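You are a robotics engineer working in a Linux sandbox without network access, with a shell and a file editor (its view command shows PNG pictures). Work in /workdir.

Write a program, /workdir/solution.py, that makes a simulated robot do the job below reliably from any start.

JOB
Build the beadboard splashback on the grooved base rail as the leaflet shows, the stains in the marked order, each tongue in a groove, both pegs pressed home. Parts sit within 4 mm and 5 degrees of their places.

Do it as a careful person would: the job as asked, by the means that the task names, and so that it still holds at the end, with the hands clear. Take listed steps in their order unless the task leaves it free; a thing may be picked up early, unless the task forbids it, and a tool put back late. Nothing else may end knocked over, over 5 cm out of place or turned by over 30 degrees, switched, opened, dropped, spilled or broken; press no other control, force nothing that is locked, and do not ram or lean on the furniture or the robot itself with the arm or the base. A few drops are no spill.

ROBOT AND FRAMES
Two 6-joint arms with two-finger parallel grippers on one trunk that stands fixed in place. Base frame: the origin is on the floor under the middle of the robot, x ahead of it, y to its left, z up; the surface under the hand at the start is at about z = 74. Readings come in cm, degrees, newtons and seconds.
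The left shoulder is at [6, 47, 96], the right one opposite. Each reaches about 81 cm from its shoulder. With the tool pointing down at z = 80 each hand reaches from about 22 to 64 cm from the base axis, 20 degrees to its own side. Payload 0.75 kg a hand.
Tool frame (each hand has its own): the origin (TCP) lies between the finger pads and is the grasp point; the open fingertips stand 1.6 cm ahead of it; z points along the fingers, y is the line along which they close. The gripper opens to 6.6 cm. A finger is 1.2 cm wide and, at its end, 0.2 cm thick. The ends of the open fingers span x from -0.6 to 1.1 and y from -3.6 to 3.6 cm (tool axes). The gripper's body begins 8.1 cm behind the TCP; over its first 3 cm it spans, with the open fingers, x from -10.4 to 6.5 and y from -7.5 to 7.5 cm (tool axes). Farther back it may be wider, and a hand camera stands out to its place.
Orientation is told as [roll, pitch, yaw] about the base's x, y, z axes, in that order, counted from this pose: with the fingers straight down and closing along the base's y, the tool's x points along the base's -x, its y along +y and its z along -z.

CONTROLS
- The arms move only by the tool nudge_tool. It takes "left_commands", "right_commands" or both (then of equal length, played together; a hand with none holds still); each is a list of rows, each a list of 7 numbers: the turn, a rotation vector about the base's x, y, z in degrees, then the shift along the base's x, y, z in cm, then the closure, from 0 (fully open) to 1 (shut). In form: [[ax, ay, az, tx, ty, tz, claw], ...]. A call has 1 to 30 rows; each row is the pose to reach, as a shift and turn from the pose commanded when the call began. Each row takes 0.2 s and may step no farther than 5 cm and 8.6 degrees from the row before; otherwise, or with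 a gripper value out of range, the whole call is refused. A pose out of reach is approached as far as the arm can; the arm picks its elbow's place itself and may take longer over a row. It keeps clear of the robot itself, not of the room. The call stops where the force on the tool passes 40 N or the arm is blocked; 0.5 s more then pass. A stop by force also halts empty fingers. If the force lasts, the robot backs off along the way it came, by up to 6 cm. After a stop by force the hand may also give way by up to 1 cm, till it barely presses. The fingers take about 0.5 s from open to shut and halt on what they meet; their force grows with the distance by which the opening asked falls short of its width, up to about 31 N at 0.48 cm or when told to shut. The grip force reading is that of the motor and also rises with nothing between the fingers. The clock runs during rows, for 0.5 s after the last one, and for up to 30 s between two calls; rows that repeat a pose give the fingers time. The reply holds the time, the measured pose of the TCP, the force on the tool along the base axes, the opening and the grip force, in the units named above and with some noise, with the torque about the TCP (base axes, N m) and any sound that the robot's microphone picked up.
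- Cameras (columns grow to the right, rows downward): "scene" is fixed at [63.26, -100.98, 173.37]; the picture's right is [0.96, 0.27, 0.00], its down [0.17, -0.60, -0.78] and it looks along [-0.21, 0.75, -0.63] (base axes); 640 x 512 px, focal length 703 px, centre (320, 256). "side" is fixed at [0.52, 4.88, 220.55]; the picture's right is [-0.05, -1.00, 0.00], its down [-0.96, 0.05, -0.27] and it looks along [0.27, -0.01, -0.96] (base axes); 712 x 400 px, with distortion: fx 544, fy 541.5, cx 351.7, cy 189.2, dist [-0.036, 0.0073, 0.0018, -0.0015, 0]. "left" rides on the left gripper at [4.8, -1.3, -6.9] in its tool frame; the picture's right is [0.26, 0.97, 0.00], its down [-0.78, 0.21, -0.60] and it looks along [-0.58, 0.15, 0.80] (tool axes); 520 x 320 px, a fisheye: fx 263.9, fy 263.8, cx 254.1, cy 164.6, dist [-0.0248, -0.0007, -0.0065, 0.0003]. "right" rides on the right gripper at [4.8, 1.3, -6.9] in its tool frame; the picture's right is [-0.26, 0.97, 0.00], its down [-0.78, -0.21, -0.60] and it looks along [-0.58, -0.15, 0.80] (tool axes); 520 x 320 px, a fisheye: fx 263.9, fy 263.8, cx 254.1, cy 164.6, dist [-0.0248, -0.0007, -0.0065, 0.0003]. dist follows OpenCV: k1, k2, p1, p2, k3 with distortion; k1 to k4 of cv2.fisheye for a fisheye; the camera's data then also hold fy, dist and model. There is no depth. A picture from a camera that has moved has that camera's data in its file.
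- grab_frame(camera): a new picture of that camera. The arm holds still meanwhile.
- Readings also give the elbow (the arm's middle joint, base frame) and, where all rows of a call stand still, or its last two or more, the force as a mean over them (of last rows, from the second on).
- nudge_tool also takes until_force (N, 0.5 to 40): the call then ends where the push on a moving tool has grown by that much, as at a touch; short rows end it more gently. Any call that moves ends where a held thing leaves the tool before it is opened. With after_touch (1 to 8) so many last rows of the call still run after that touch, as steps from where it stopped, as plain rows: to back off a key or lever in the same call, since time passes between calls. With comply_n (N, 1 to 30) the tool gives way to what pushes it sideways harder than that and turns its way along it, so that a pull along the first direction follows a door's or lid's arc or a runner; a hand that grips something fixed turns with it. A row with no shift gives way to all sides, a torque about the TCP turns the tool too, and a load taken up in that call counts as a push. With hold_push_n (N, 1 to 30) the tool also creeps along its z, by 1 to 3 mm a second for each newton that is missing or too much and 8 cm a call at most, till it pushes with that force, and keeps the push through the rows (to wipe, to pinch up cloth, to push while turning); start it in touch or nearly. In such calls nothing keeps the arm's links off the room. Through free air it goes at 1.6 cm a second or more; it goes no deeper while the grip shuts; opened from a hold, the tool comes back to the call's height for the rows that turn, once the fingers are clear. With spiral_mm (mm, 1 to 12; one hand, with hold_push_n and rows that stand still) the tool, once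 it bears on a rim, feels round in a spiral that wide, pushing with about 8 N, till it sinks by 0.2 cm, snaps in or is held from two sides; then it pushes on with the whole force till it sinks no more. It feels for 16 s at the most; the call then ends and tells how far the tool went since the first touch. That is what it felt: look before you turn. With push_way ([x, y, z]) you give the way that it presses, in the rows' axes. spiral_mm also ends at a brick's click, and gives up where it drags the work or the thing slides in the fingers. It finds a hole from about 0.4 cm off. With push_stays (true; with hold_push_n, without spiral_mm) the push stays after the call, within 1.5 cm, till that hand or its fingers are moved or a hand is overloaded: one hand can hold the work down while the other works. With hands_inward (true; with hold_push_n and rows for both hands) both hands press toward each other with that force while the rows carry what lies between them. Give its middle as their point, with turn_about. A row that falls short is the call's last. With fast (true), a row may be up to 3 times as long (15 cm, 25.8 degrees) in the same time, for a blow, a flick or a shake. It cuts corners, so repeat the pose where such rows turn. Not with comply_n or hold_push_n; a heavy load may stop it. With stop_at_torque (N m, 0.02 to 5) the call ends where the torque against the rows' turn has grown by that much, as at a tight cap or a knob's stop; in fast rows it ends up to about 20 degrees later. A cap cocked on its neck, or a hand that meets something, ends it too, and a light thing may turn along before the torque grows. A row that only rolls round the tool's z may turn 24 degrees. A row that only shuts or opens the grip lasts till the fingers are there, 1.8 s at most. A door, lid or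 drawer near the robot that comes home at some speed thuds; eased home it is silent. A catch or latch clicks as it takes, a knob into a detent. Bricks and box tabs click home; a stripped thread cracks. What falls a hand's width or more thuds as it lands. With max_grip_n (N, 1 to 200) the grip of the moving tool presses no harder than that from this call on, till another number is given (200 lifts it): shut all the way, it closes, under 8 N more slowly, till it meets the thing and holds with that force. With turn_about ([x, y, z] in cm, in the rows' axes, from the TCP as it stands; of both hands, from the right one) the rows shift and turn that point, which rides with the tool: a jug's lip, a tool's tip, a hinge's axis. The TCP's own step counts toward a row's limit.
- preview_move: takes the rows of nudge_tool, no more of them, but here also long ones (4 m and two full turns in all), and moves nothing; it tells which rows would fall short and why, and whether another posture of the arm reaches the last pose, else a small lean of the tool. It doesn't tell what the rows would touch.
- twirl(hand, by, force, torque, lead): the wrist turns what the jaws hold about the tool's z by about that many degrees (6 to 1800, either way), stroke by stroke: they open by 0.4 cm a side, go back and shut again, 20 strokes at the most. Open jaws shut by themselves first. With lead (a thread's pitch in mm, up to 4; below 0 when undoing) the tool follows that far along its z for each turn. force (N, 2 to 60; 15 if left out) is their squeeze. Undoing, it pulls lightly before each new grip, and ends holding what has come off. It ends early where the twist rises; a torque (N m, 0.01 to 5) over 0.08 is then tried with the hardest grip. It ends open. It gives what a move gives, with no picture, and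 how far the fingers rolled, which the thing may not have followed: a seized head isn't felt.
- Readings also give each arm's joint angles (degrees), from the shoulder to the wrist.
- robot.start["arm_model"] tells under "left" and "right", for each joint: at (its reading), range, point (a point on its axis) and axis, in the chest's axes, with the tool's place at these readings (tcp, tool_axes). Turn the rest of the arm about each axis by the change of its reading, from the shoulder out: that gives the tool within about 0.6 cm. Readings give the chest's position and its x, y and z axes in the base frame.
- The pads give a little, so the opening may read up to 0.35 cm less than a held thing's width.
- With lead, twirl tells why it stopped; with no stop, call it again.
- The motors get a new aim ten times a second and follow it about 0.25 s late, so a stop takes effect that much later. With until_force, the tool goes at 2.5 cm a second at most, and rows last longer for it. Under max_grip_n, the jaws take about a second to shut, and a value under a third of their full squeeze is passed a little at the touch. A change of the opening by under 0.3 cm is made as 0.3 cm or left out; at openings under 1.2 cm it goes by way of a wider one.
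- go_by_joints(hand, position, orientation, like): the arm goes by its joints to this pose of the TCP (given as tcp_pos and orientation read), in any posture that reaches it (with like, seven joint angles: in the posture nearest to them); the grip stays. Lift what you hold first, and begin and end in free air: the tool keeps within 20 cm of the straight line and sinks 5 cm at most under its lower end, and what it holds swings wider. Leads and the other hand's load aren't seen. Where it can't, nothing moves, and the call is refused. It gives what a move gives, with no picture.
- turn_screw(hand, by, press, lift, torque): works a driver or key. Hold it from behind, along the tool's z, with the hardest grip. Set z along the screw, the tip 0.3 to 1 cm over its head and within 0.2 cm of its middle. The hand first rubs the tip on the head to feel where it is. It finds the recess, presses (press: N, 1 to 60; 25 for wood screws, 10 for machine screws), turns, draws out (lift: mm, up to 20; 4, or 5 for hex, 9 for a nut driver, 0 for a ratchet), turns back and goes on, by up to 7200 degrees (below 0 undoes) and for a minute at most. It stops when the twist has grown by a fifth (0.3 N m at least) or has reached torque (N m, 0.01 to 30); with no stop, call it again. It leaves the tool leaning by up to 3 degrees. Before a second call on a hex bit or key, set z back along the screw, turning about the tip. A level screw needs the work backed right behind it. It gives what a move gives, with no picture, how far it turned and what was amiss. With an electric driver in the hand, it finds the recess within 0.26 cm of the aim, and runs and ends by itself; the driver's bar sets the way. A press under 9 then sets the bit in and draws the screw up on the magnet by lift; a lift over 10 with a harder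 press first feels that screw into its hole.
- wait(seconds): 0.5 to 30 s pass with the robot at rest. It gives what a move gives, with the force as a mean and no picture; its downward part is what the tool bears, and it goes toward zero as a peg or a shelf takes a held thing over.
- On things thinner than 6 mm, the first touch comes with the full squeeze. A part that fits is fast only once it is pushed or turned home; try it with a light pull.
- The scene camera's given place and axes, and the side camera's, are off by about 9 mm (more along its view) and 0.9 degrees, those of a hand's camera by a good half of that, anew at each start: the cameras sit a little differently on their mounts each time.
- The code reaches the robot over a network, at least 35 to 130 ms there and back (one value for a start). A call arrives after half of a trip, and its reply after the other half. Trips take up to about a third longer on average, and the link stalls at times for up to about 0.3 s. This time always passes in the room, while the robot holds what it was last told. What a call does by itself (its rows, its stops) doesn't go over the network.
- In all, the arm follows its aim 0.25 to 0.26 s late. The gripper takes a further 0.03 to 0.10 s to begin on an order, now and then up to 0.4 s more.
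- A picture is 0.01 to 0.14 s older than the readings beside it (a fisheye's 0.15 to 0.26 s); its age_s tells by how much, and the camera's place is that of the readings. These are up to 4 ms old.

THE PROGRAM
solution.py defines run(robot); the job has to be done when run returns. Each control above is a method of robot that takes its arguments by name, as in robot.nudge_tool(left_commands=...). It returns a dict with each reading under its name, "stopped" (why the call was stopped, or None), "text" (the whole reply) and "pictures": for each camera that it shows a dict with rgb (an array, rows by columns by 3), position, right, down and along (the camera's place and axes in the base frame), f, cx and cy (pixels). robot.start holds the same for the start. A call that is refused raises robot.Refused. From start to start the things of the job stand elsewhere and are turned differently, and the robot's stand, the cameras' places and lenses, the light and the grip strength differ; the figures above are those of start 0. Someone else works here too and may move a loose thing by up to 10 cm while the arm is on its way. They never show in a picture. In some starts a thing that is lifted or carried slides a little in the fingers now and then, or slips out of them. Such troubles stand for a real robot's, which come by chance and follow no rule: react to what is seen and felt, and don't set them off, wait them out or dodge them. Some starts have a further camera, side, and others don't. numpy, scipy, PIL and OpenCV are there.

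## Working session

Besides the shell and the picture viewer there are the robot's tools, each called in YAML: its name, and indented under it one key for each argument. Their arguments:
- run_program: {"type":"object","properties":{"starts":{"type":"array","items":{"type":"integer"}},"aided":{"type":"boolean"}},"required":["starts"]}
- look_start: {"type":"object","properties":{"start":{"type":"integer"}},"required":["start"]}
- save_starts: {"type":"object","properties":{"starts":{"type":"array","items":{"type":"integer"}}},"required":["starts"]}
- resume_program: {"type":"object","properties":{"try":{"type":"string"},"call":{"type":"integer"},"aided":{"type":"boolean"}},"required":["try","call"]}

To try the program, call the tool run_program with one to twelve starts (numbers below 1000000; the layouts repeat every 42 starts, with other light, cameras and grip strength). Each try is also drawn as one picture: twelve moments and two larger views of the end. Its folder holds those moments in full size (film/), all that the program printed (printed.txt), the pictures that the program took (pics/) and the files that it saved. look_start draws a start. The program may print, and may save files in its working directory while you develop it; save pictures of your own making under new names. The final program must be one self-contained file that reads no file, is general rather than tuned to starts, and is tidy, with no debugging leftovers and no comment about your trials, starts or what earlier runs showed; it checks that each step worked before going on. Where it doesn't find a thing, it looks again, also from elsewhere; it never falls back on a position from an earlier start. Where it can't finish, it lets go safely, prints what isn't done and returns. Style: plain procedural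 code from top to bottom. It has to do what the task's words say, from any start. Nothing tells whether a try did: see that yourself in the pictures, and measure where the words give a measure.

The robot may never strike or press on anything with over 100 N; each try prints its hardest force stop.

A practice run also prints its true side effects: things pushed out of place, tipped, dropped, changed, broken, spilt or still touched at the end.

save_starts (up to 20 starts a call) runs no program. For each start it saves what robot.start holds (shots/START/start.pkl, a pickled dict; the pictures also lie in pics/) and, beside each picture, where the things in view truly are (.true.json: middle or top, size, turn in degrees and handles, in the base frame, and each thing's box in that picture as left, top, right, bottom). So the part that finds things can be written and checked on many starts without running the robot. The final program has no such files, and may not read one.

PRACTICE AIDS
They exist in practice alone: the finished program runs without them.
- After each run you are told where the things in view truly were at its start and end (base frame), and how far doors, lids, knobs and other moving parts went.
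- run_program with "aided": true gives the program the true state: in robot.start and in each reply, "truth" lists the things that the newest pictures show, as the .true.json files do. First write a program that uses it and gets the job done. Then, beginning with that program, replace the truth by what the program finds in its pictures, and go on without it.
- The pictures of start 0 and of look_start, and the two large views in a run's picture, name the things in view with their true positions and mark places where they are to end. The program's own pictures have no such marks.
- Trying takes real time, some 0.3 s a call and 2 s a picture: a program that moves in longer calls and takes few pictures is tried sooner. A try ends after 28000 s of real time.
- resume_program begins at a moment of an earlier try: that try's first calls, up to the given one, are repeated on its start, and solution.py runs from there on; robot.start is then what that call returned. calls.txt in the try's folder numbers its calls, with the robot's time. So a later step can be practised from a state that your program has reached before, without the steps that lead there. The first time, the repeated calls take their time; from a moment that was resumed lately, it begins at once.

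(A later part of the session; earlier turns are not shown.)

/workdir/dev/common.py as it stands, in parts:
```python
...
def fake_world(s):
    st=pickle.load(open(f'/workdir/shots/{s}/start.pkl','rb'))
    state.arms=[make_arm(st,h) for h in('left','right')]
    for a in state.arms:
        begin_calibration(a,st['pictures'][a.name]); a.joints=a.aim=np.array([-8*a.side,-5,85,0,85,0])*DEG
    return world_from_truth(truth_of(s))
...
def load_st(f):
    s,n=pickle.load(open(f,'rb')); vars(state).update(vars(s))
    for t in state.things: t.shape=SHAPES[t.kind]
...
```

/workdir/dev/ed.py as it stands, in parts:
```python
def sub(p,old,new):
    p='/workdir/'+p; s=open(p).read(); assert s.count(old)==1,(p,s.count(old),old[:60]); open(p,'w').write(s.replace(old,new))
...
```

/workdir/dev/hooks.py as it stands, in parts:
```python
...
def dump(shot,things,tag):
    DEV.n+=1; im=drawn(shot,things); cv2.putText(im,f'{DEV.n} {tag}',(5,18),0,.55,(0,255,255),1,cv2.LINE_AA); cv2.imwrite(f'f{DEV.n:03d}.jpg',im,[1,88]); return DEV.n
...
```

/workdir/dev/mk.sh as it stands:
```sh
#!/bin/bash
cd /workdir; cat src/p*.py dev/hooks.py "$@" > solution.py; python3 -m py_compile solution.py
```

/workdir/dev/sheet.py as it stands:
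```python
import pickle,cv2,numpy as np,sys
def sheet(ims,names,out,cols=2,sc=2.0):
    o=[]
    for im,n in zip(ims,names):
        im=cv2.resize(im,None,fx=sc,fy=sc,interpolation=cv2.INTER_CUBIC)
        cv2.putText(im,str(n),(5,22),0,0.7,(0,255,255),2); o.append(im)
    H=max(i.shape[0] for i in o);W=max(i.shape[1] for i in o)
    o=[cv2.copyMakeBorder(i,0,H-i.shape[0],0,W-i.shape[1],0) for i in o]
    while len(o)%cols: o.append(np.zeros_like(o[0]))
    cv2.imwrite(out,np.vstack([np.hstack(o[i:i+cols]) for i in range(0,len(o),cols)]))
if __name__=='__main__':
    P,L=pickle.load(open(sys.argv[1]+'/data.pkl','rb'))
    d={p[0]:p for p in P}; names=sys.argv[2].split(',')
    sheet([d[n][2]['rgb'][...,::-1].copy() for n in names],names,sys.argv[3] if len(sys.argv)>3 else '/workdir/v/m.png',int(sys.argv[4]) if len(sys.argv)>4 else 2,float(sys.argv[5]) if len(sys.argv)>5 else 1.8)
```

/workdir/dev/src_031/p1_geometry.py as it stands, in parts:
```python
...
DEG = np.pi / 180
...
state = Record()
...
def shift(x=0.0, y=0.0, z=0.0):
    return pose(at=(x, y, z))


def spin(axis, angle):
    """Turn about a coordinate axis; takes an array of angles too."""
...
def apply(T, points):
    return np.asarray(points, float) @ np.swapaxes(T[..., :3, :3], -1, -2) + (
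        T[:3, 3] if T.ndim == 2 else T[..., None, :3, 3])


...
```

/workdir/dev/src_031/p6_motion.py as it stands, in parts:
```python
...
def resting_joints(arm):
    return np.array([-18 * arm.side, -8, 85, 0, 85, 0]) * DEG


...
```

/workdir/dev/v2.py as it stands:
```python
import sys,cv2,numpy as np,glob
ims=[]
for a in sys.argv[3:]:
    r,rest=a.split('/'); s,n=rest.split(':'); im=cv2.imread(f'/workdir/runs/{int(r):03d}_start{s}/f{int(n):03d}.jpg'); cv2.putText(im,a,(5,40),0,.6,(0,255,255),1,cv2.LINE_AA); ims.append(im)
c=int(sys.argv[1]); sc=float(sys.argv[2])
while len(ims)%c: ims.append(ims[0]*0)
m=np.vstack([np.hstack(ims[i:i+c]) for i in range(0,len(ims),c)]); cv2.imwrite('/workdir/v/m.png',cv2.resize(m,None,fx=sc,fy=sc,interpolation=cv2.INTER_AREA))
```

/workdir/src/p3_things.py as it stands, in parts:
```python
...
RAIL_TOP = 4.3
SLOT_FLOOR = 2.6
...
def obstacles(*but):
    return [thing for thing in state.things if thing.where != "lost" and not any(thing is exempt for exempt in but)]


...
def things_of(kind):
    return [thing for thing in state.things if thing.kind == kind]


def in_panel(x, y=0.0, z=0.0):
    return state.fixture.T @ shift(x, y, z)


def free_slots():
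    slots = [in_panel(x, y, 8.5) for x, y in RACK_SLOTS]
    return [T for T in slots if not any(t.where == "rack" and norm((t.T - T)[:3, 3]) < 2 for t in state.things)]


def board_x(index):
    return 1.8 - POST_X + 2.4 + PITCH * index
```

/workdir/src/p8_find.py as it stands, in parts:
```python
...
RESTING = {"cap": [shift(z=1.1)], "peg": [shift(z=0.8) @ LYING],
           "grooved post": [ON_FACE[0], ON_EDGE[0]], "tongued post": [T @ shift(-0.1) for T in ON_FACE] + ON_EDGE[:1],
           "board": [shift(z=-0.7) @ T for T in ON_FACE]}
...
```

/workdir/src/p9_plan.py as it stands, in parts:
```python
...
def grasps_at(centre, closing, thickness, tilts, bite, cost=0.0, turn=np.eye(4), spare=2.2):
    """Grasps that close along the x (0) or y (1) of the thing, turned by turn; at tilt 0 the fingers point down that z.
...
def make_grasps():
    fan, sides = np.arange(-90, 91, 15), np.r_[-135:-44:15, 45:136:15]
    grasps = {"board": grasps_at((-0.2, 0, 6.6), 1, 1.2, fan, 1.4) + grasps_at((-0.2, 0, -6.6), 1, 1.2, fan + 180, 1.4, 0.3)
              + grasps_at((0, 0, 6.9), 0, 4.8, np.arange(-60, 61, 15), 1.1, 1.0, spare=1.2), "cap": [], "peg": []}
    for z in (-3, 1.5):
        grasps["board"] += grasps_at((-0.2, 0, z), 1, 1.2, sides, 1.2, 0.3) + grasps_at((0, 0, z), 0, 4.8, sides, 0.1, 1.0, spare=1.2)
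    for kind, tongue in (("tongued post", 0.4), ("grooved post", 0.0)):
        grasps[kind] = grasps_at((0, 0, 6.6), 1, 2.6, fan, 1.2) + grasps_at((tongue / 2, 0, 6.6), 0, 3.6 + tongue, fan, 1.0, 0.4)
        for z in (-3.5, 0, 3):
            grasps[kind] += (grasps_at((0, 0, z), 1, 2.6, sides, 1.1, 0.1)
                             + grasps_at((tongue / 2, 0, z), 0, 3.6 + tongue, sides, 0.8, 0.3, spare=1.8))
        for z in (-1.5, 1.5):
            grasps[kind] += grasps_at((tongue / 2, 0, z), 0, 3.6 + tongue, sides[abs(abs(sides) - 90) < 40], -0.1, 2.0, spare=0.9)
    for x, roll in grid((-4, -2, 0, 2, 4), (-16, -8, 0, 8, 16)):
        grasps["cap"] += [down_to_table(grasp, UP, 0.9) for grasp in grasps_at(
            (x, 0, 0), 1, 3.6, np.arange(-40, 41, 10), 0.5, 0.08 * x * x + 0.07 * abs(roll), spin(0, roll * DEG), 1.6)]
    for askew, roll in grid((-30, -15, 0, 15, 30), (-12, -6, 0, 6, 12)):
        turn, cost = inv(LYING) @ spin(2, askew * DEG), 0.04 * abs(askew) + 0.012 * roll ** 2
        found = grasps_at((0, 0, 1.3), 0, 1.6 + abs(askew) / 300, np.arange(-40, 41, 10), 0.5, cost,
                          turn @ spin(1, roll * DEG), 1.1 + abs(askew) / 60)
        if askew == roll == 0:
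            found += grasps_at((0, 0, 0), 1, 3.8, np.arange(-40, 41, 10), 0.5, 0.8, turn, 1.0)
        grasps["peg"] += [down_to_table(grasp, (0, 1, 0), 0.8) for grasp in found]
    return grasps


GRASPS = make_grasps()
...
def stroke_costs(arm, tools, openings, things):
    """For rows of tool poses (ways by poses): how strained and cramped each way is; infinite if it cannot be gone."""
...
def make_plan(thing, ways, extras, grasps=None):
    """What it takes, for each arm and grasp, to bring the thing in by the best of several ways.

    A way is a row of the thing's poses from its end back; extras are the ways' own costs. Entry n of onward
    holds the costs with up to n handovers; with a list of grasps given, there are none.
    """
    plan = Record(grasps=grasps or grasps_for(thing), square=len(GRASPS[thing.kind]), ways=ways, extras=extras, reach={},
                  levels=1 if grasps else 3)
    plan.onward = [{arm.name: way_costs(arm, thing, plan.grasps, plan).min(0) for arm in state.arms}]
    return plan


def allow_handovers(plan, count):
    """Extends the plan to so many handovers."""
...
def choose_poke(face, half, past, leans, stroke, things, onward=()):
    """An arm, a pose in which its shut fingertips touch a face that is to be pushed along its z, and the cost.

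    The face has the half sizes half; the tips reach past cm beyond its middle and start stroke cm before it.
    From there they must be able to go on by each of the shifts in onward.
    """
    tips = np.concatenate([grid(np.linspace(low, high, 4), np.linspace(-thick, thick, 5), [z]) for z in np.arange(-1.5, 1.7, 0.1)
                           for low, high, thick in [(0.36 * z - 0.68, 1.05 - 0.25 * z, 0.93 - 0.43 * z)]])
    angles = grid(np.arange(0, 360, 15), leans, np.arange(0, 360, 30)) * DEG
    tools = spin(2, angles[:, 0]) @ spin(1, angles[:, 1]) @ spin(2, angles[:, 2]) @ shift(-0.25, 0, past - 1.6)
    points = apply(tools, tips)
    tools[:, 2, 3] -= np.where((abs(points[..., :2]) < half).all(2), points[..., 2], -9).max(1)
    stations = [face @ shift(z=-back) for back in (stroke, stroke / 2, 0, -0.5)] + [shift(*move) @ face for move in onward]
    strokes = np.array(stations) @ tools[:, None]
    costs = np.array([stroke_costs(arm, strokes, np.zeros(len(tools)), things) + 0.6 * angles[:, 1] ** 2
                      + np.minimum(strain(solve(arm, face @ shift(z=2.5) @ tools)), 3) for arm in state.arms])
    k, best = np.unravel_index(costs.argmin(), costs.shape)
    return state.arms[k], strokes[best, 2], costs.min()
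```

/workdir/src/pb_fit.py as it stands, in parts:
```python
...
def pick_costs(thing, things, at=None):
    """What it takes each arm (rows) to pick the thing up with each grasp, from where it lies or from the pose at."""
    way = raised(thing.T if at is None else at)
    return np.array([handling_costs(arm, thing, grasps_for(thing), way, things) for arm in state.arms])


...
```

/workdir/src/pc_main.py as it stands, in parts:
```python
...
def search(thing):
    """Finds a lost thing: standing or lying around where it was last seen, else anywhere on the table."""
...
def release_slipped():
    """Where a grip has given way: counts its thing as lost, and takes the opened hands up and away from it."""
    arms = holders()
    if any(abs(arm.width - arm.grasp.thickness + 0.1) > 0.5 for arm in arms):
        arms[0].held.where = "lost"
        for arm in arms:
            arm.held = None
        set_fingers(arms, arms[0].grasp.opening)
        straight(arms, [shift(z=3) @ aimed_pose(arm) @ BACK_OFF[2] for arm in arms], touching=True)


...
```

```bash
cd /workdir; for s in 141 153 189; do grep -B22 "!! set_board Setback a board does not go onto" runs/034_start$s/log.txt | grep -v " wood \|fit " | cut -c1-170; grep -A14 "!! set_board Setback a board does not go onto" runs/034_start$s/log.txt | grep "rub\|inspect\|push" | cut -c1-150; echo; done
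```

```text
[531s c205]   follow True [ 0.07 -0.09  0.34 -0.14 -0.33  0.01] [ 1.4 -0.8  4.3]
[534s c208] > push_board board/honey@[-13.8   0.1  10.7] . 2.4 0.5
[550s c212]   come_up right 0.21 [-7.9 -6.3  2.6]
[556s c213]   rub 1.170528825625481 4.196614658522414
[569s c218] inspect board [0.48 0.   0.21]
[569s c218] > push_board board/honey@[-14.8   0.   10.6] . 2.8 0.8
[581s c222]   come_up right 0.11 [-7.2 -7.   4.1]
[588s c223]   rub 1.7388175132034798 -1.8261851175549797
[600s c228] inspect board [0.47 0.02 0.17]
[600s c228] > push_board board/honey@[-14.8   0.   10.6] . 3.2 0.4
[612s c232]   come_up right 0.10 [-7.4 -6.8  4.6]
[619s c233]   rub 1.7410198372174663 12.319666765950252
[631s c238] inspect board [0.47 0.02 0.16]
[631s c238]   !! set_board Setback a board does not go onto the tongue ['set_board:1861']
[642s c240] > push_board board/honey@[-14.8   0.   10.6] . 2.4 0.5
[661s c245]   rub 1.3721496226380807 1.8916953458425385
[673s c250] inspect board [0.07 0.03 0.19]

[672s c271]   shut [ 0.09  0.09 -0.07  0.05  0.04  0.16] [1.09]
[692s c280]   follow True [ 0.01 -0.2   0.13 -0.16 -0.13 -0.03] [ 1.6 -1.2  5.4]
[695s c283] > push_board board/walnut@[-0.5  0.1 10.6] . 2.4 0.5
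[711s c287]   come_up right 0.04 [-7.9 -6.2  3.8]
[717s c288]   rub 1.240162468016814 2.9088528012524684
[730s c293] inspect board [0.37 0.04 0.17]
[730s c293] > push_board board/walnut@[-1.7  0.  10.6] . 2.8 0.8
[743s c297]   come_up right 0.08 [-7.6 -6.8  3.7]
[749s c298]   rub 1.8114798169415909 -3.6347200437911957
[762s c303] inspect board [0.37 0.04 0.11]
[762s c303] > push_board board/walnut@[-1.7  0.  10.6] . 3.2 0.4
[774s c307]   come_up right -0.00 [-6.6 -6.2  3.9]
[781s c308]   rub 1.8794946111499802 10.057215220577042
[794s c313] inspect board [0.36 0.06 0.17]
[794s c313]   !! set_board Setback a board does not go onto the tongue ['set_board:1861']
[794s c313] > recover
[803s c315] > set_board board/walnut@[-1.7  0.  10.7] 4
[803s c315] > push_board board/walnut@[-1.7  0.  10.7] . 2.4 0.5
[815s c319]   come_up right 0.05 [-7.1 -8.1  3.3]
[822s c320]   rub 1.4560481854126033 2.808168902239213
[834s c325] inspect board [0.37 0.08 2.52]
[834s c325] > push_board board/walnut@[-2.1 -0.4 10.7] . 2.8 0.8
[847s c329]   come_up right 0.02 [-7.6 -7.2  3.9]
[853s c330]   rub 1.842946876910356 -5.112725027129054
[866s c335] inspect board [0.34 0.07 0.14]
[866s c335] > push_board board/walnut@[-1.8  0.  10.7] . 3.2 0.4
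[879s c339]   come_up right 0.05 [-7.5 -6.1  3.9]
[885s c340]   rub 1.8369938051525332 10.767492387221012
[898s c345] inspect board [0.34 0.07 0.13]
[898s c345]   !! set_board Setback a board does not go onto the tongue ['set_board:1861']
[803s c315] > push_board board/walnut@[-1.7  0.  10.7] . 2.4 0.5
[822s c320]   rub 1.4560481854126033 2.808168902239213
[834s c325] inspect board [0.37 0.08 2.52]
[834s c325] > push_board board/walnut@[-2.1 -0.4 10.7] . 2.8 0.8
[853s c330]   rub 1.842946876910356 -5.112725027129054
[904s c346] > push_board board/walnut@[-1.8  0.  10.7] . 2.4 0.5
[922s c351]   rub 1.5005579714468749 0.04186059766210898
[935s c356] inspect board [0.18 0.07 0.97]

[330s c134]   follow True [ 0.11 -0.01  0.06 -0.13 -0.31 -0.01] [ 2.7 -1.9  2.3]
[333s c137] > push_board board/honey@[-12.4   0.2  10.5] . 2.4 0.5
[368s c145]   come_up right 0.18 [-9.4 -7.   4.3]
[374s c146]   rub 1.0726610344261782 -0.19938982165901162
[386s c151] inspect board [0.52 0.04 0.17]
[386s c151] > push_board board/honey@[-14.8  -0.   10.6] . 2.8 0.8
[399s c155]   come_up right 0.04 [-8.8 -5.8  3.2]
[405s c156]   rub 1.7045991878801927 -1.4992937359688232
[418s c161] inspect board [0.54 0.04 0.04]
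[418s c161] > push_board board/honey@[-14.8  -0.   10.6] . 3.2 0.4
[431s c165]   come_up right -0.08 [-9.3 -6.9  3.5]
[437s c166]   rub 1.7583452294063153 12.499102101791452
[450s c171] inspect board [0.52 0.05 0.16]
[450s c171]   !! set_board Setback a board does not go onto the tongue ['set_board:1861']
[455s c172] > push_board board/honey@[-14.8  -0.   10.6] . 2.4 0.5
[474s c177]   rub 1.3108930643180792 -5.398988901397579
[486s c182] inspect board [0.2  0.06 0.14]
[486s c182] > push_board board/honey@[-15.1   0.   10.7] . 2.8 0.8
[505s c187]   rub 1.5310583213395643 -2.9989364567312107
[518s c192] inspect board [0.17 0.06 0.13]
```

```bash
cd /workdir; cat > dev/push1.py <<'EOF'
exec(open('/workdir/dev/common.py').read())
import re,os
rows=[]
for d in sorted(glob.glob('/workdir/runs/03[14]_start*')+glob.glob('/workdir/runs/028_start*')):
    txt=open(d+'/log.txt').read()
    for m in re.finditer(r'saved (s\d+)\n\[[^\]]*\] > set_board (\S+?)@\[([^\]]*)\] (\d+)\n(.*?)(?=saved s|\Z)',txt,re.S):
        body=m.group(5); i=int(m.group(4))
        pb=re.search(r'> push_board \S+?@\[([^\]]*)\].*?come_up (\w+) (\S+).*?rub (\S+) (\S+).*?inspect board \[\s*(\S+)',body,re.S)
        if not pb or '!!' in body[:pb.end()]: continue
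        load_st(f'{d}/{m.group(1)}.pkl')
        at=np.array(m.group(3).split(),float)
        board=min(things_of('board'),key=lambda b:norm(apply(inv(state.fixture.T),b.T[:3,3])-at))
        goal=in_panel(board_x(i),0,SLOT_FLOOR+8); space=float(pb.group(1).split()[0])-board_x(i)
        face=goal@shift(2.4,0,RAIL_TOP-SLOT_FLOOR-6.3)@spin(1,-np.pi/2)
        arm,T,cost=choose_poke(face,(1.2,.25),.7,(0,20,35,50,65,80,95),space+1.7,obstacles(board)+[Record(T=goal@shift(-1.),shape=board.shape)])
        if np.isinf(cost): continue
        L=inv(goal@shift(2.4,0,RAIL_TOP-SLOT_FLOOR-6.3))@T
        rows.append((os.path.basename(d),i,arm.name==pb.group(2),arm.name,L,float(pb.group(4)),float(pb.group(5)),float(pb.group(6)),cost))
pickle.dump(rows,open('/workdir/dev/push1.pkl','wb')); print(len(rows))
EOF
time python3 dev/push1.py
```

```text
269
real	1m13.716s
user	1m32.160s
sys	0m4.181s
```

```bash
cd /workdir; cat > dev/push2.py <<'EOF'
import pickle,numpy as np,collections
np.set_printoptions(precision=2,suppress=True,linewidth=200)
rows=pickle.load(open('/workdir/dev/push1.pkl','rb'))
g=collections.defaultdict(list)
for d,i,same,arm,L,rub,F,side,cost in rows:
    if not same: continue
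    g[(arm,tuple(L[:3,2].round(1)+0),tuple(abs(L[:3,1]).round(1)+0))].append((rub,side,i))
for k in sorted(g,key=lambda k:-np.mean([x[0] for x in g[k]])):
    v=np.array(g[k]); 
    if len(v)>=3 or v[:,1].max()>.18: print(k[0],np.array(k[1]),np.array(k[2]),len(v),'rub',np.percentile(v[:,0],[0,50,100]),'fail',(v[:,1]>.18).sum(),'idx',sorted(set(v[:,2].astype(int).tolist())))
print(sum(r[7]>.18 for r in rows),len(rows))
print([(r[0][-3:],r[1],round(r[5],1),r[7]) for r in rows if r[7]>.18])
EOF
python3 dev/push2.py
```

```text
right [-0.8  0.1 -0.6] [0.5 0.7 0.6] 72 rub [0.47 1.17 1.47] fail 37 idx [0, 1, 2, 3, 4, 5, 6, 7]
right [-0.8  0.3 -0.5] [0.5 0.8 0.4] 21 rub [0.4  1.12 1.44] fail 10 idx [1, 2, 4, 7]
right [-0.8  0.4 -0.4] [0.5 0.9 0.1] 2 rub [0.89 1.   1.11] fail 2 idx [3]
right [-0.8  0.1 -0.6] [0.6 0.2 0.8] 25 rub [0.53 0.84 1.12] fail 0 idx [9]
right [-0.6  0.  -0.8] [0.8 0.  0.6] 4 rub [0.69 0.77 1.1 ] fail 1 idx [6, 7]
left [-0.2  0.9 -0.5] [1.  0.2 0.1] 30 rub [0.42 0.8  1.06] fail 0 idx [0, 1, 2, 3, 4]
right [-0.6  0.2 -0.7] [0.8 0.2 0.6] 26 rub [0.32 0.54 0.9 ] fail 1 idx [2, 3, 5, 6, 7]
right [-0.6  0.4 -0.7] [0.8 0.3 0.6] 36 rub [0.2  0.53 0.72] fail 0 idx [3, 8]
left [-0.4  0.5 -0.8] [0.9 0.2 0.4] 3 rub [0.19 0.31 0.7 ] fail 0 idx [0, 1]
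left [-0.4  0.6 -0.6] [0.9 0.3 0.3] 36 rub [-0.21  0.28  0.7 ] fail 2 idx [0, 1, 2]
right [-0.2  0.9 -0.5] [0.  0.5 0.9] 2 rub [-0.41 -0.24 -0.07] fail 1 idx [5, 8]
right [-0.4  0.9 -0.2] [0.8 0.5 0.4] 2 rub [-0.71 -0.41 -0.12] fail 1 idx [5, 6]
right [-0.2  0.9 -0.5] [1.  0.2 0.1] 1 rub [-0.44 -0.44 -0.44] fail 1 idx [7]
56 269
[('104', 6, -0.7, 0.36), ('104', 7, -0.4, 0.36), ('109', 1, 1.0, 0.45), ('109', 5, 0.9, 0.39), ('t88', 2, 1.2, 0.44), ('t88', 3, 1.3, 0.38), ('t92', 7, 1.1, 0.36), ('t93', 4, 1.0, 0.48), ('t93', 5, 1.0, 0.4), ('140', 3, 0.9, 0.38), ('140', 4, 0.9, 0.42), ('140', 7, 0.9, 0.38), ('144', 3, 1.1, 0.33), ('144', 7, 0.9, 0.37), ('145', 5, 1.1, 0.4), ('148', 1, 1.3, 0.49), ('148', 2, 1.1, 0.44), ('148', 3, 1.1, 0.35), ('148', 4, 1.2, 0.32), ('148', 5, 1.0, 0.33), ('148', 6, 1.0, 0.4), ('153', 4, 1.2, 0.36), ('153', 5, 1.2, 0.3), ('153', 7, 1.1, 0.34), ('154', 2, 1.0, 0.45), ('154', 4, 0.9, 0.33), ('154', 5, 1.0, 0.33), ('154', 6, 0.8, 0.36), ('154', 7, 0.8, 0.41), ('156', 2, 1.0, 0.48), ('156', 4, 1.0, 0.42), ('156', 6, 0.9, 0.37), ('157', 7, 0.8, 0.38), ('160', 0, 0.3, 0.47), ('160', 4, 1.1, 0.37), ('141', 1, 1.2, 0.48), ('141', 3, 1.3, 0.38), ('141', 4, 1.0, 0.33), ('141', 6, 0.9, 0.37), ('145', 4, 1.1, 0.65), ('145', 5, 1.2, 0.4), ('145', 7, 0.9, 0.37), ('152', 6, 1.1, 0.36), ('152', 8, -0.4, 0.4), ('153', 3, 1.5, 0.2), ('153', 4, 1.2, 0.37), ('153', 5, 1.2, 0.3), ('179', 1, -0.2, 0.47), ('181', 4, 1.1, 0.38), ('189', 1, 1.1, 0.52), ('189', 2, 1.0, 0.41), ('189', 4, 0.9, 0.34), ('189', 5, 0.8, 0.38), ('189', 6, 0.9, 0.42), ('197', 4, 0.9, 0.43), ('197', 6, 0.8, 0.35)]
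```

```bash
cd /workdir; cat > dev/dead1.py <<'EOF'
exec(open('/workdir/dev/common.py').read())
load_st('/workdir/runs/034_start168/s04.pkl')
board=min(things_of('board'),key=lambda b:norm(apply(inv(state.fixture.T),b.T[:3,3])-[-36.5,-19.7,8.5]))
for a in state.arms: a.joints=a.aim=resting_joints(a)
board.where='hand'
stations = ((0, 0, 0), (0, 1.2, 0), (0.3, 2.0, 4), (0.3, 1.9, 10), (-0.7, 1.9, 10), (-0.7, 3.2, 10), (-0.7, 5, 10))
ways = [np.array([slot @ shift(end * (2.4 + x), 0, height - 8) @ spin(1, end * lean * DEG) @ shift(-2.4 * end, 0, 8)
                      for x, height, lean in stations]) for slot in free_slots() for end in (-1, 1)]
board.T=in_panel(0,-15,40)
plan=make_plan(board,ways,np.zeros(len(ways))); allow_handovers(plan,2)
for lv in range(3):
    for a in state.arms: print(lv,a.name,np.isfinite(plan.onward[lv][a.name]).sum(),len(plan.grasps), np.min(plan.onward[lv][a.name]))
for a in state.arms:
    for k in np.nonzero(np.isinf(plan.onward[2][a.name]))[0]:
        g=plan.grasps[k]; print(a.name,k,g.thickness,g.G[:3,3],g.G[:3,2])
EOF
time python3 dev/dead1.py; cat runs/034_start168/log.txt | awk -F'[[s]' '$2>=745 && $2<=815' | cut -c1-200;  python3 dev/v2.py 3 0.8 34/168:63 34/168:64 34/168:65 34/168:66 34/168:67 34/168:68
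```

```text
0 left 35 182 0.06424977852907715
0 right 0 182 inf
1 left 35 182 0.06424977852907715
1 right 144 182 2.206365028344179
2 left 180 182 0.06424977852907715
2 right 144 182 2.206365028344179
left 83 1.2 [-0.69 -0.   -2.93] [ 0.71  0.   -0.71]
left 84 1.2 [ 0.29  0.   -2.93] [-0.71  0.   -0.71]
right 14 1.2 [0.14 0.   6.72] [-0.26  0.   -0.97]
right 15 1.2 [-0.44 -0.    6.87] [-0.26  0.   -0.97]
right 16 1.2 [0.16 0.   6.62] [-0.5   0.   -0.87]
right 17 1.2 [-0.36 -0.    6.92] [-0.5   0.   -0.87]
right 18 1.2 [0.15 0.   6.53] [-0.71  0.   -0.71]
right 19 1.2 [-0.27 -0.    6.95] [-0.71  0.   -0.71]
right 20 1.2 [0.12 0.   6.44] [-0.87  0.   -0.5 ]
right 21 1.2 [-0.18 -0.    6.96] [-0.87  0.   -0.5 ]
right 22 1.2 [0.07 0.   6.36] [-0.97  0.   -0.26]
right 23 1.2 [-0.08 -0.    6.94] [-0.97  0.   -0.26]
right 24 1.2 [0.  0.  6.3] [-1.  0. -0.]
right 25 1.2 [ 0.  -0.   6.9] [-1.  0. -0.]
right 53 4.8 [ 0.   -0.58  6.89] [ 0.    0.87 -0.5 ]
right 68 4.8 [0.   0.58 6.89] [-0.   -0.87 -0.5 ]
right 82 1.2 [-0.27  0.   -2.51] [ 0.71  0.   -0.71]
right 83 1.2 [-0.69 -0.   -2.93] [ 0.71  0.   -0.71]
right 84 1.2 [ 0.29  0.   -2.93] [-0.71  0.   -0.71]
right 85 1.2 [-0.13 -0.   -2.51] [-0.71  0.   -0.71]
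right 110 4.8 [-0.   -0.85 -1.73] [ 0.    0.71 -0.71]
right 111 4.8 [-0.   -1.27 -2.15] [ 0.    0.71 -0.71]
right 112 4.8 [ 0.    1.27 -2.15] [-0.   -0.71 -0.71]
right 113 4.8 [ 0.    0.85 -1.73] [-0.   -0.71 -0.71]
right 134 1.2 [-0.51  0.    1.89] [ 0.97  0.   -0.26]
right 136 1.2 [-0.4   0.    1.96] [ 0.87  0.   -0.5 ]
right 137 1.2 [-0.7  -0.    1.44] [ 0.87  0.   -0.5 ]
right 138 1.2 [-0.27  0.    1.99] [ 0.71  0.   -0.71]
right 139 1.2 [-0.69 -0.    1.57] [ 0.71  0.   -0.71]
right 140 1.2 [0.29 0.   1.57] [-0.71  0.   -0.71]
right 141 1.2 [-0.13 -0.    1.99] [-0.71  0.   -0.71]
right 142 1.2 [0.3  0.   1.44] [-0.87  0.   -0.5 ]
right 143 1.2 [-0.   -0.    1.96] [-0.87  0.   -0.5 ]
right 145 1.2 [ 0.11 -0.    1.89] [-0.97  0.   -0.26]
right 164 4.8 [-0.   -1.15  2.51] [ 0.    0.87 -0.5 ]
right 166 4.8 [-0.   -0.85  2.77] [ 0.    0.71 -0.71]
right 167 4.8 [-0.   -1.27  2.35] [ 0.    0.71 -0.71]
right 168 4.8 [0.   1.27 2.35] [-0.   -0.71 -0.71]
right 169 4.8 [0.   0.85 2.77] [-0.   -0.71 -0.71]
right 171 4.8 [0.   1.15 2.51] [-0.   -0.87 -0.5 ]
[749s c277] find peg@[ 8.2 -4.1  0.8] True [ 0.  1. -0.] [62]
[749s c277] > hand_over left . .
[768s c282] fit board hand [63, 64] 0.93 L166 [-0.04  0.05  0.05  0.01 -0.13  0.1 ]
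[778s c286] fit board hand [65] 0.96 L68 [ 0.03 -0.03 -0.05  0.02 -0.11  0.38]
[782s c289]   shut [ 0.07 -0.01 -0.02  0.    0.14  0.47] [1.08]
[798s c297] fit board hand [66, 67] 0.91 L140 [-0.08  0.09  0.08  0.2   0.09  0.39]
[813s c301] > search peg@[13.7 -3.9  8.3]
real	0m6.390s
user	0m5.996s
sys	0m0.536s
```

View /workdir/v/m.png

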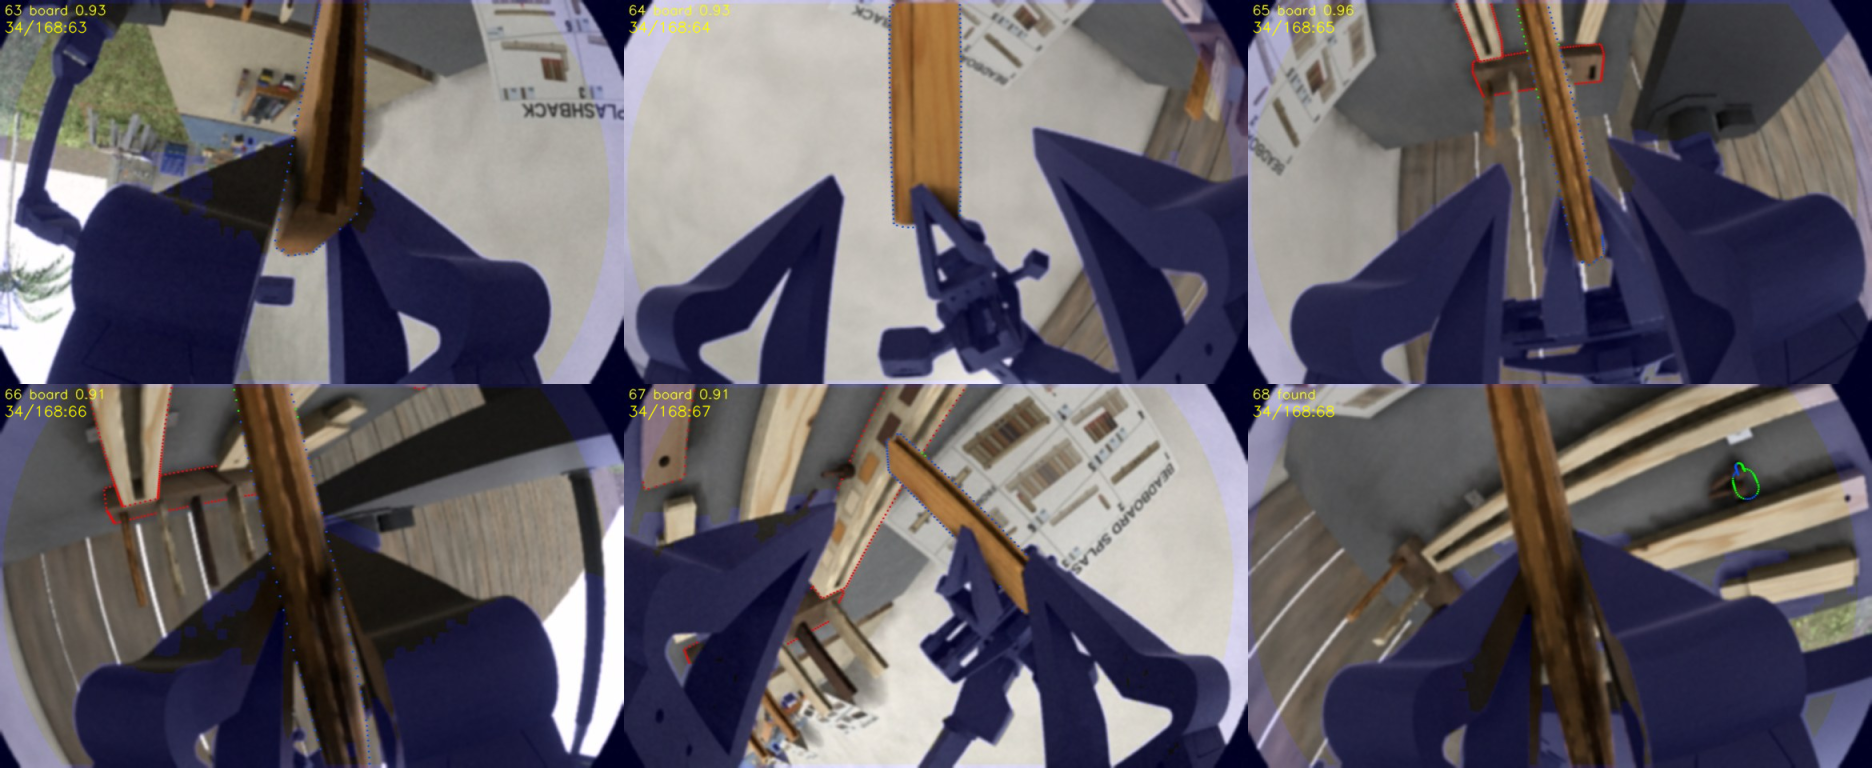

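```bash
cd /workdir; cp -r src dev/src_034; cat dev/ed.py; cat dev/mockall.sh; cat > dev/e1.py <<'EOF'
exec(open('/workdir/dev/ed.py').read())
sub('src/p9_plan.py','''        if askew == roll == 0:
''','''        if askew == 0:
            found += grasps_at((0, 0, -1), 0, 0.56, np.arange(-40, 41, 10), 0.5, 1.5 + cost, turn @ spin(1, roll * DEG), 1.6)
        if askew == roll == 0:
''')
sub('src/p9_plan.py','levels=1 if grasps else 3','levels=1 if grasps else 4')
sub('src/pc_main.py','abs(arm.width - arm.grasp.thickness + 0.1) > 0.5 for','abs(arm.width - arm.grasp.thickness + 0.1) > min(0.5, 0.4 * arm.grasp.thickness) for')
sub('src/p9_plan.py','''    costs = np.array([stroke_costs(arm, strokes, np.zeros(len(tools)), things) + 0.6 * angles[:, 1] ** 2
''','''    slipping_off = 0.6 * angles[:, 1] ** 2 + 2 * (1 - half[1] / half[0]) * tools[:, 1, 1] ** 2
    costs = np.array([stroke_costs(arm, strokes, np.zeros(len(tools)), things) + slipping_off
''')
EOF
python3 dev/e1.py; cat > dev/shank1.py <<'EOF'
exec(open('/workdir/dev/common.py').read())
shank=np.array([g.thickness<1 for g in GRASPS['peg']])
for s in range(42):
    dx,dy=fake_world(s); out=[]
    for peg in things_of('peg'):
        peg.where='table'; c=pick_costs(peg,obstacles(peg)); a,b=c[:,~shank].min(),c[:,shank].min()
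        L=inv(state.fixture.T)@peg.T
        if a>2.5: out.append(f'({L[0,3]:.0f},{L[1,3]:.1f}) hd{np.degrees(np.arctan2(L[1,2],L[0,2])):.0f} {a:.1f}/{b:.1f}')
    if out: print(s,dx,dy,*out,sep='  ')
EOF
python3 dev/shank1.py
```

```text
def sub(p,old,new):
    p='/workdir/'+p; s=open(p).read(); assert s.count(old)==1,(p,s.count(old),old[:60]); open(p,'w').write(s.replace(old,new))
def span(p,a,b,new):
    p='/workdir/'+p; s=open(p).read(); i=s.index(a); j=s.index(b,i+1) if b else len(s); open(p,'w').write(s[:i]+new+s[j:])
export OMP_NUM_THREADS=1 OPENBLAS_NUM_THREADS=1
cd /workdir; echo "$@" | tr ' ' '\n' | xargs -P2 -n1 python3 dev/mock.py 2>&1
1  5  5  (4,4.5) hd84 inf/inf
2  10  -10  (5,4.7) hd-143 inf/inf  (5,-3.9) hd-18 3.7/inf
3  0  0  (-6,7.4) hd-141 3.4/inf
4  0  -5  (-3,-17.2) hd46 2.6/4.5
5  5  5  (-10,7.8) hd-26 4.4/inf  (26,5.5) hd-1 3.8/inf
6  0  0  (19,12.3) hd-160 2.9/4.5
7  5  5  (-13,9.1) hd144 3.9/inf
8  5  5  (-5,13.0) hd178 inf/inf  (3,3.7) hd124 inf/inf
10  5  -10  (-6,8.9) hd-38 inf/inf
11  5  5  (-9,8.6) hd-164 2.5/4.3
12  5  10  (14,-25.6) hd158 2.6/2.9
13  5  5  (9,-3.3) hd89 inf/3.1  (31,-23.4) hd23 inf/3.1
14  5  5  (-2,-24.0) hd-169 3.1/inf  (-6,11.9) hd-155 2.9/inf
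17  5  5  (-9,3.3) hd22 inf/inf
18  5  5  (10,-4.2) hd-152 3.3/inf
19  5  5  (0,4.6) hd-17 inf/inf  (-27,-5.5) hd-166 2.6/4.3
22  0  -5  (-15,6.6) hd-139 3.8/4.5
24  10  5  (-12,7.4) hd-107 5.2/inf
25  5  -10  (4,4.3) hd123 4.2/inf  (-8,6.2) hd-170 inf/inf
26  0  10  (-22,3.9) hd-169 3.4/inf  (-17,3.8) hd-115 inf/2.7
27  0  5  (-28,-12.4) hd94 2.6/inf  (-10,14.2) hd-42 3.2/inf
28  5  -5  (11,3.4) hd146 inf/inf
30  5  -5  (-16,-3.9) hd143 inf/4.2
31  5  5  (0,10.0) hd85 inf/inf
32  10  10  (-19,8.9) hd117 3.5/4.4
33  5  0  (11,9.2) hd-107 3.7/inf
34  5  5  (14,11.3) hd36 inf/inf
36  5  5  (5,6.9) hd109 inf/inf  (16,7.4) hd175 4.4/4.4
38  5  5  (-4,3.5) hd-17 inf/inf  (-10,3.7) hd2 inf/inf
41  0  10  (-8,5.1) hd17 3.6/6.3
```

```bash
cd /workdir; sed -i 's/0.5, 1.5 + cost, turn @ spin(1, roll \* DEG), 1.6)/0.5, 1 + cost, turn @ spin(1, roll * DEG), 1.6)/' src/p9_plan.py; cat > dev/shank2.py <<'EOF'
exec(open('/workdir/dev/common.py').read())
shank=np.array([g.thickness<1 for g in GRASPS['peg']])
load_st('/workdir/runs/034_start168/s04.pkl')
peg=min(things_of('peg'),key=lambda p:norm(apply(inv(state.fixture.T),p.T[:3,3])[:2]-[-7.7,-4.3]))
c=pick_costs(peg,obstacles(peg)); print(c[:,~shank].min(1),c[:,shank].min(1),(inv(state.fixture.T)@peg.T)[:3,2])
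T0=in_panel(0)@RESTING['peg'][0]
print('rows: heading of head, cols x; head touching the rail')
for hd in (0,15,30,45,60,75,90,-30,-60,-90):
    o=[]
    for x in (-24,-16,-8,0,8,16,24):
        R=spin(2,hd*DEG)@spin(1,np.pi/2)@spin(2,np.pi/2); pts=apply(R,[(a,0,z) for a,z in((.8,.7),(-.8,.7),(.8,1.9),(-.8,1.9),(.28,-1.9),(-.28,-1.9))])
        peg.T=in_panel(x,-2.25-pts[:,1].max(),.8)@R
        c=pick_costs(peg,[t for t in obstacles(peg) if t.kind!='peg']); o.append(f'{c[:,~shank].min():4.1f}/{c[:,shank].min():4.1f}')
    print(hd,*o,peg.T[2,:3])
EOF
python3 dev/shank2.py; sed -i 's/for lv in range(3)/for lv in range(4)/; s/allow_handovers(plan,2)/allow_handovers(plan,3)/; s/plan.onward\[2\]/plan.onward[3]/' dev/dead1.py; python3 dev/dead1.py
```

```text
[4.59 4.98] [2.4  3.47] [-0.13  0.99 -0.  ]
rows: heading of head, cols x; head touching the rail
0  inf/ inf  inf/ inf  inf/ inf  inf/ inf  inf/ inf  inf/ inf  inf/ inf [-0.  1.  0.]
15  inf/ inf  inf/ inf  inf/ inf  inf/ inf  inf/ inf  inf/ inf  inf/ inf [-0.  1.  0.]
30  inf/ inf  inf/ 5.9  inf/ 5.4  inf/ 4.6  inf/ 4.3  inf/ 3.5  inf/ 3.4 [-0.  1.  0.]
45  inf/ 5.2  inf/ 3.5  inf/ 3.2  5.9/ 3.0  5.8/ 2.8  5.9/ 2.5  inf/ 2.5 [-0.  1.  0.]
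60  3.9/ 3.4  3.8/ 2.8  3.8/ 2.5  4.0/ 2.6  3.7/ 2.5  3.8/ 2.4  4.2/ 2.4 [-0.  1. -0.]
75  3.8/ 3.0  3.7/ 2.4  3.8/ 2.4  3.9/ 2.6  3.8/ 2.4  3.7/ 2.3  3.8/ 2.3 [-0.  1. -0.]
90  inf/ 2.5  5.1/ 2.3  4.8/ 2.4  4.7/ 2.6  4.8/ 2.4  5.1/ 2.3  inf/ 2.5 [-0.  1. -0.]
-30  3.7/ inf  3.7/ inf  3.9/ inf  3.9/ inf  4.2/ inf  4.5/ inf  5.6/ inf [-0.  1.  0.]
-60  1.4/ inf  1.4/ inf  1.6/ inf  1.6/ inf  1.6/ inf  1.9/ inf  2.3/ inf [0. 1. 0.]
-90  1.6/ 3.8  1.4/ 3.6  1.5/ 3.6  1.6/ 3.9  1.5/ 3.6  1.4/ 3.6  1.4/ 3.9 [0. 1. 0.]
0 left 35 182 0.06424977852907715
0 right 0 182 inf
1 left 35 182 0.06424977852907715
1 right 144 182 2.206365028344179
2 left 180 182 0.06424977852907715
2 right 144 182 2.206365028344179
3 left 180 182 0.06424977852907715
3 right 180 182 2.206365028344179
left 83 1.2 [-0.69 -0.   -2.93] [ 0.71  0.   -0.71]
left 84 1.2 [ 0.29  0.   -2.93] [-0.71  0.   -0.71]
right 83 1.2 [-0.69 -0.   -2.93] [ 0.71  0.   -0.71]
right 84 1.2 [ 0.29  0.   -2.93] [-0.71  0.   -0.71]
```

```bash
cd /workdir; cp dev/push1.pkl dev/push1_old.pkl; python3 dev/push1.py; python3 - <<'EOF'
import pickle,numpy as np,collections
np.set_printoptions(precision=2,suppress=True,linewidth=200)
rows=pickle.load(open('/workdir/dev/push1.pkl','rb')); old=pickle.load(open('/workdir/dev/push1_old.pkl','rb'))
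g=collections.defaultdict(list)
for (d,i,same,arm,L,rub,F,side,cost),o in zip(rows,old):
    g[(arm,tuple(L[:3,2].round(1)+0),tuple(abs(L[:3,1]).round(1)+0))].append((cost,o[-1],i))
for k in sorted(g,key=lambda k:-len(g[k])):
    v=np.array(g[k]); print(k[0],np.array(k[1]),np.array(k[2]),len(v),'cost',np.percentile(v[:,0],[0,50,100]),'old',np.percentile(v[:,1],[0,50,100]),'idx',sorted(set(v[:,2].astype(int).tolist())))
EOF
```

```text
269
right [-0.6  0.2 -0.7] [0.8 0.2 0.6] 69 cost [1.08 1.51 2.91] old [1.   1.46 2.4 ] idx [0, 1, 2, 3, 4, 5, 6, 7]
left [-0.2  0.9 -0.5] [1.  0.2 0.1] 43 cost [1.92 2.09 2.84] old [1.86 2.05 2.71] idx [0, 1, 2, 3, 4]
right [-0.6  0.  -0.8] [0.8 0.  0.6] 39 cost [0.95 1.11 1.55] old [0.94 1.08 1.46] idx [2, 3, 4, 5, 6, 7]
right [-0.6  0.4 -0.7] [0.8 0.3 0.6] 35 cost [1.5  2.85 5.34] old [1.33 2.3  5.18] idx [2, 3, 4, 7, 8]
left [-0.4  0.6 -0.6] [0.8 0.1 0.6] 27 cost [1.66 1.69 1.95] old [1.58 1.61 1.86] idx [0, 1, 2]
right [-0.8  0.1 -0.6] [0.6 0.2 0.8] 19 cost [0.81 0.9  1.38] old [0.74 0.83 1.21] idx [9]
right [-0.6  0.5 -0.5] [0.7 0.  0.7] 12 cost [1.36 1.49 2.2 ] old [1.24 1.39 2.06] idx [8]
right [-0.8  0.  -0.6] [0.6 0.  0.8] 8 cost [0.72 0.74 0.83] old [0.67 0.68 0.8 ] idx [9]
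right [-0.2  0.9 -0.5] [1.  0.2 0.1] 4 cost [2.31 2.55 2.79] old [2.14 2.32 2.74] idx [6, 7, 8]
left [-0.4  0.5 -0.8] [0.9 0.2 0.4] 4 cost [1.52 1.53 1.63] old [1.45 1.46 1.55] idx [0, 1]
right [-0.4  0.8 -0.5] [0.5 0.3 0.9] 3 cost [3.31 3.89 4.57] old [3.15 3.58 3.6 ] idx [4, 5, 6]
right [-0.8  0.4 -0.4] [0.3 0.3 0.9] 3 cost [2.81 4.19 4.47] old [2.23 3.7  3.99] idx [3, 4]
right [-0.2  0.9 -0.5] [0.5 0.4 0.8] 1 cost [3.81 3.81 3.81] old [3.53 3.53 3.53] idx [5]
left [-0.6  0.2 -0.7] [0.8 0.2 0.6] 1 cost [1.29 1.29 1.29] old [1.22 1.22 1.22] idx [0]
left [-0.6  0.5 -0.5] [0.7 0.  0.7] 1 cost [1.51 1.51 1.51] old [1.38 1.38 1.38] idx [0]
```

```bash
cd /workdir; cat > dev/fol1.py <<'EOF'
import re,glob,collections,sys
c=collections.Counter(); ex=[]
for d in sorted(sum([glob.glob(f'/workdir/runs/{r}_start*') for r in sys.argv[1:]],[])):
    txt=open(d+'/log.txt').read()
    for m in re.finditer(r'saved (s\d+)\n\[(\d+)s[^\]]*\] > (set_board|stand_post|put_cap|set_peg) (.*?)\n(.*?)(?=saved s|\Z)',txt,re.S):
        f=re.findall(r'follow (\w+) \[([^\]]*)\]',m.group(5)); n=len(f); c[m.group(3),n]+=1
        if n>1 and m.group(3)!='set_peg': ex.append((d[-7:],m.group(2),m.group(3),m.group(4)[-2:],[x[0][0]+' '.join(x[1].split()[:3]) for x in f][:4]))
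print(sorted(c.items()))
for e in ex: print(*e)
EOF
python3 dev/fol1.py 031 034
```

```text
[(('put_cap', 1), 17), (('put_cap', 2), 1), (('put_cap', 5), 1), (('set_board', 1), 184), (('set_board', 2), 8), (('set_board', 3), 1), (('set_board', 4), 3), (('set_board', 7), 1), (('set_peg', 1), 28), (('set_peg', 2), 2), (('set_peg', 3), 4), (('set_peg', 4), 1), (('set_peg', 7), 1), (('set_peg', 10), 1), (('stand_post', 0), 1), (('stand_post', 1), 37), (('stand_post', 2), 2)]
tart140 1432 put_cap 1] ['F-0.07 -0.2 1.25', 'F0.07 -0.09 1.29', 'F0. -0.15 1.3', 'F0.02 -0.17 1.36']
tart144 125 stand_post -1 ['F0.31 -0.29 3.91', 'T0.13 0.1 0.26']
tart144 629 set_board  4 ['F0.22 -0.18 2.17', 'F0.04 -0.27 1.66', 'F0.09 -0.26 1.6', 'T0.03 -0.01 0.29']
tart144 846 set_board  6 ['F0.04 0.06 1.76', 'T0.01 0.04 0.35']
tart144 1083 set_board  8 ['F0.24 0.23 1.49', 'F0.35 0.11 1.54', 'T-0.08 0.14 0.06']
tart148 530 set_board  1 ['F0.06 -0.04 1.61', 'T-0.06 0.01 0.12']
tart148 1672 stand_post  1 ['F0.12 0.34 1.96', 'T0.07 0.23 0.23']
tart153 1326 set_board  9 ['F0.52 0.22 1.99', 'T0.02 0.06 0.12']
tart156 1527 put_cap  ] ['F0.36 0.07 1.31', 'T0.26 0.14 0.44']
tart152 1363 set_board  6 ['F0.32 0.23 1.89', 'T0.04 0.1 0.18']
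tart152 1499 set_board  7 ['F0.31 0.35 1.44', 'F0.1 0.02 1.61', 'F0.3 0.16 1.94', 'F0.15 -0.05 1.62']
tart180 417 set_board  3 ['F0.08 0.03 1.65', 'F0.14 0.35 1.5', 'T-0.01 0.19 0.18', 'T0.16 0.13 -0.04']
tart181 1195 set_board  8 ['F0.16 0.16 2.01', 'T0.04 0.08 0.15']
tart184 864 set_board  8 ['F0.11 0.02 1.62', 'F0.17 -0.02 1.8', 'F0.21 -0. 1.81', 'T0. -0.09 0.14']
tart191 298 set_board  0 ['F0.07 -0.19 1.82', 'T-0.01 0.07 0.06']
tart191 1048 set_board  8 ['F-0. 0.04 1.66', 'T-0.04 0.16 0.16']
tart197 975 set_board  8 ['F0.08 0.2 1.63', 'T-0.06 -0.04 0.13']
```

```bash
cd /workdir; time bash dev/mockall.sh 0 13 26 30 | cut -c1-250; dev/mk.sh dev/full.py
```

```text
0 (0, 0) OK parkG l parkG r|P r l|l|l|l|r|l g3|r|r|r|l r g3|r|P l r|C lr|G l|G r 438 91 71s 257
13 (5, 5) OK parkC l parkG r parkG r|P r l|l|l|l|r g15|l g3|r g3|r|r|l r g3|r|P l r|C lr|G l|G r 456 94 76s 234
26 (0, 10) OK parkC parkP r l parkG l parkG l|P l r l|l|l|l|r g10|l|r g3|r|r|l r g3|r|P l r|C lr|G l|G r 476 100 74s 239
30 (5, -5) OK parkC parkP r r parkG l parkG l|P r l|l|l|l g3|r|l r|r|r|r|l r g3|r|P r l r|C lr|G l|G r 500 103 77s 238
real	2m34.110s
user	4m44.734s
sys	0m4.526s
```

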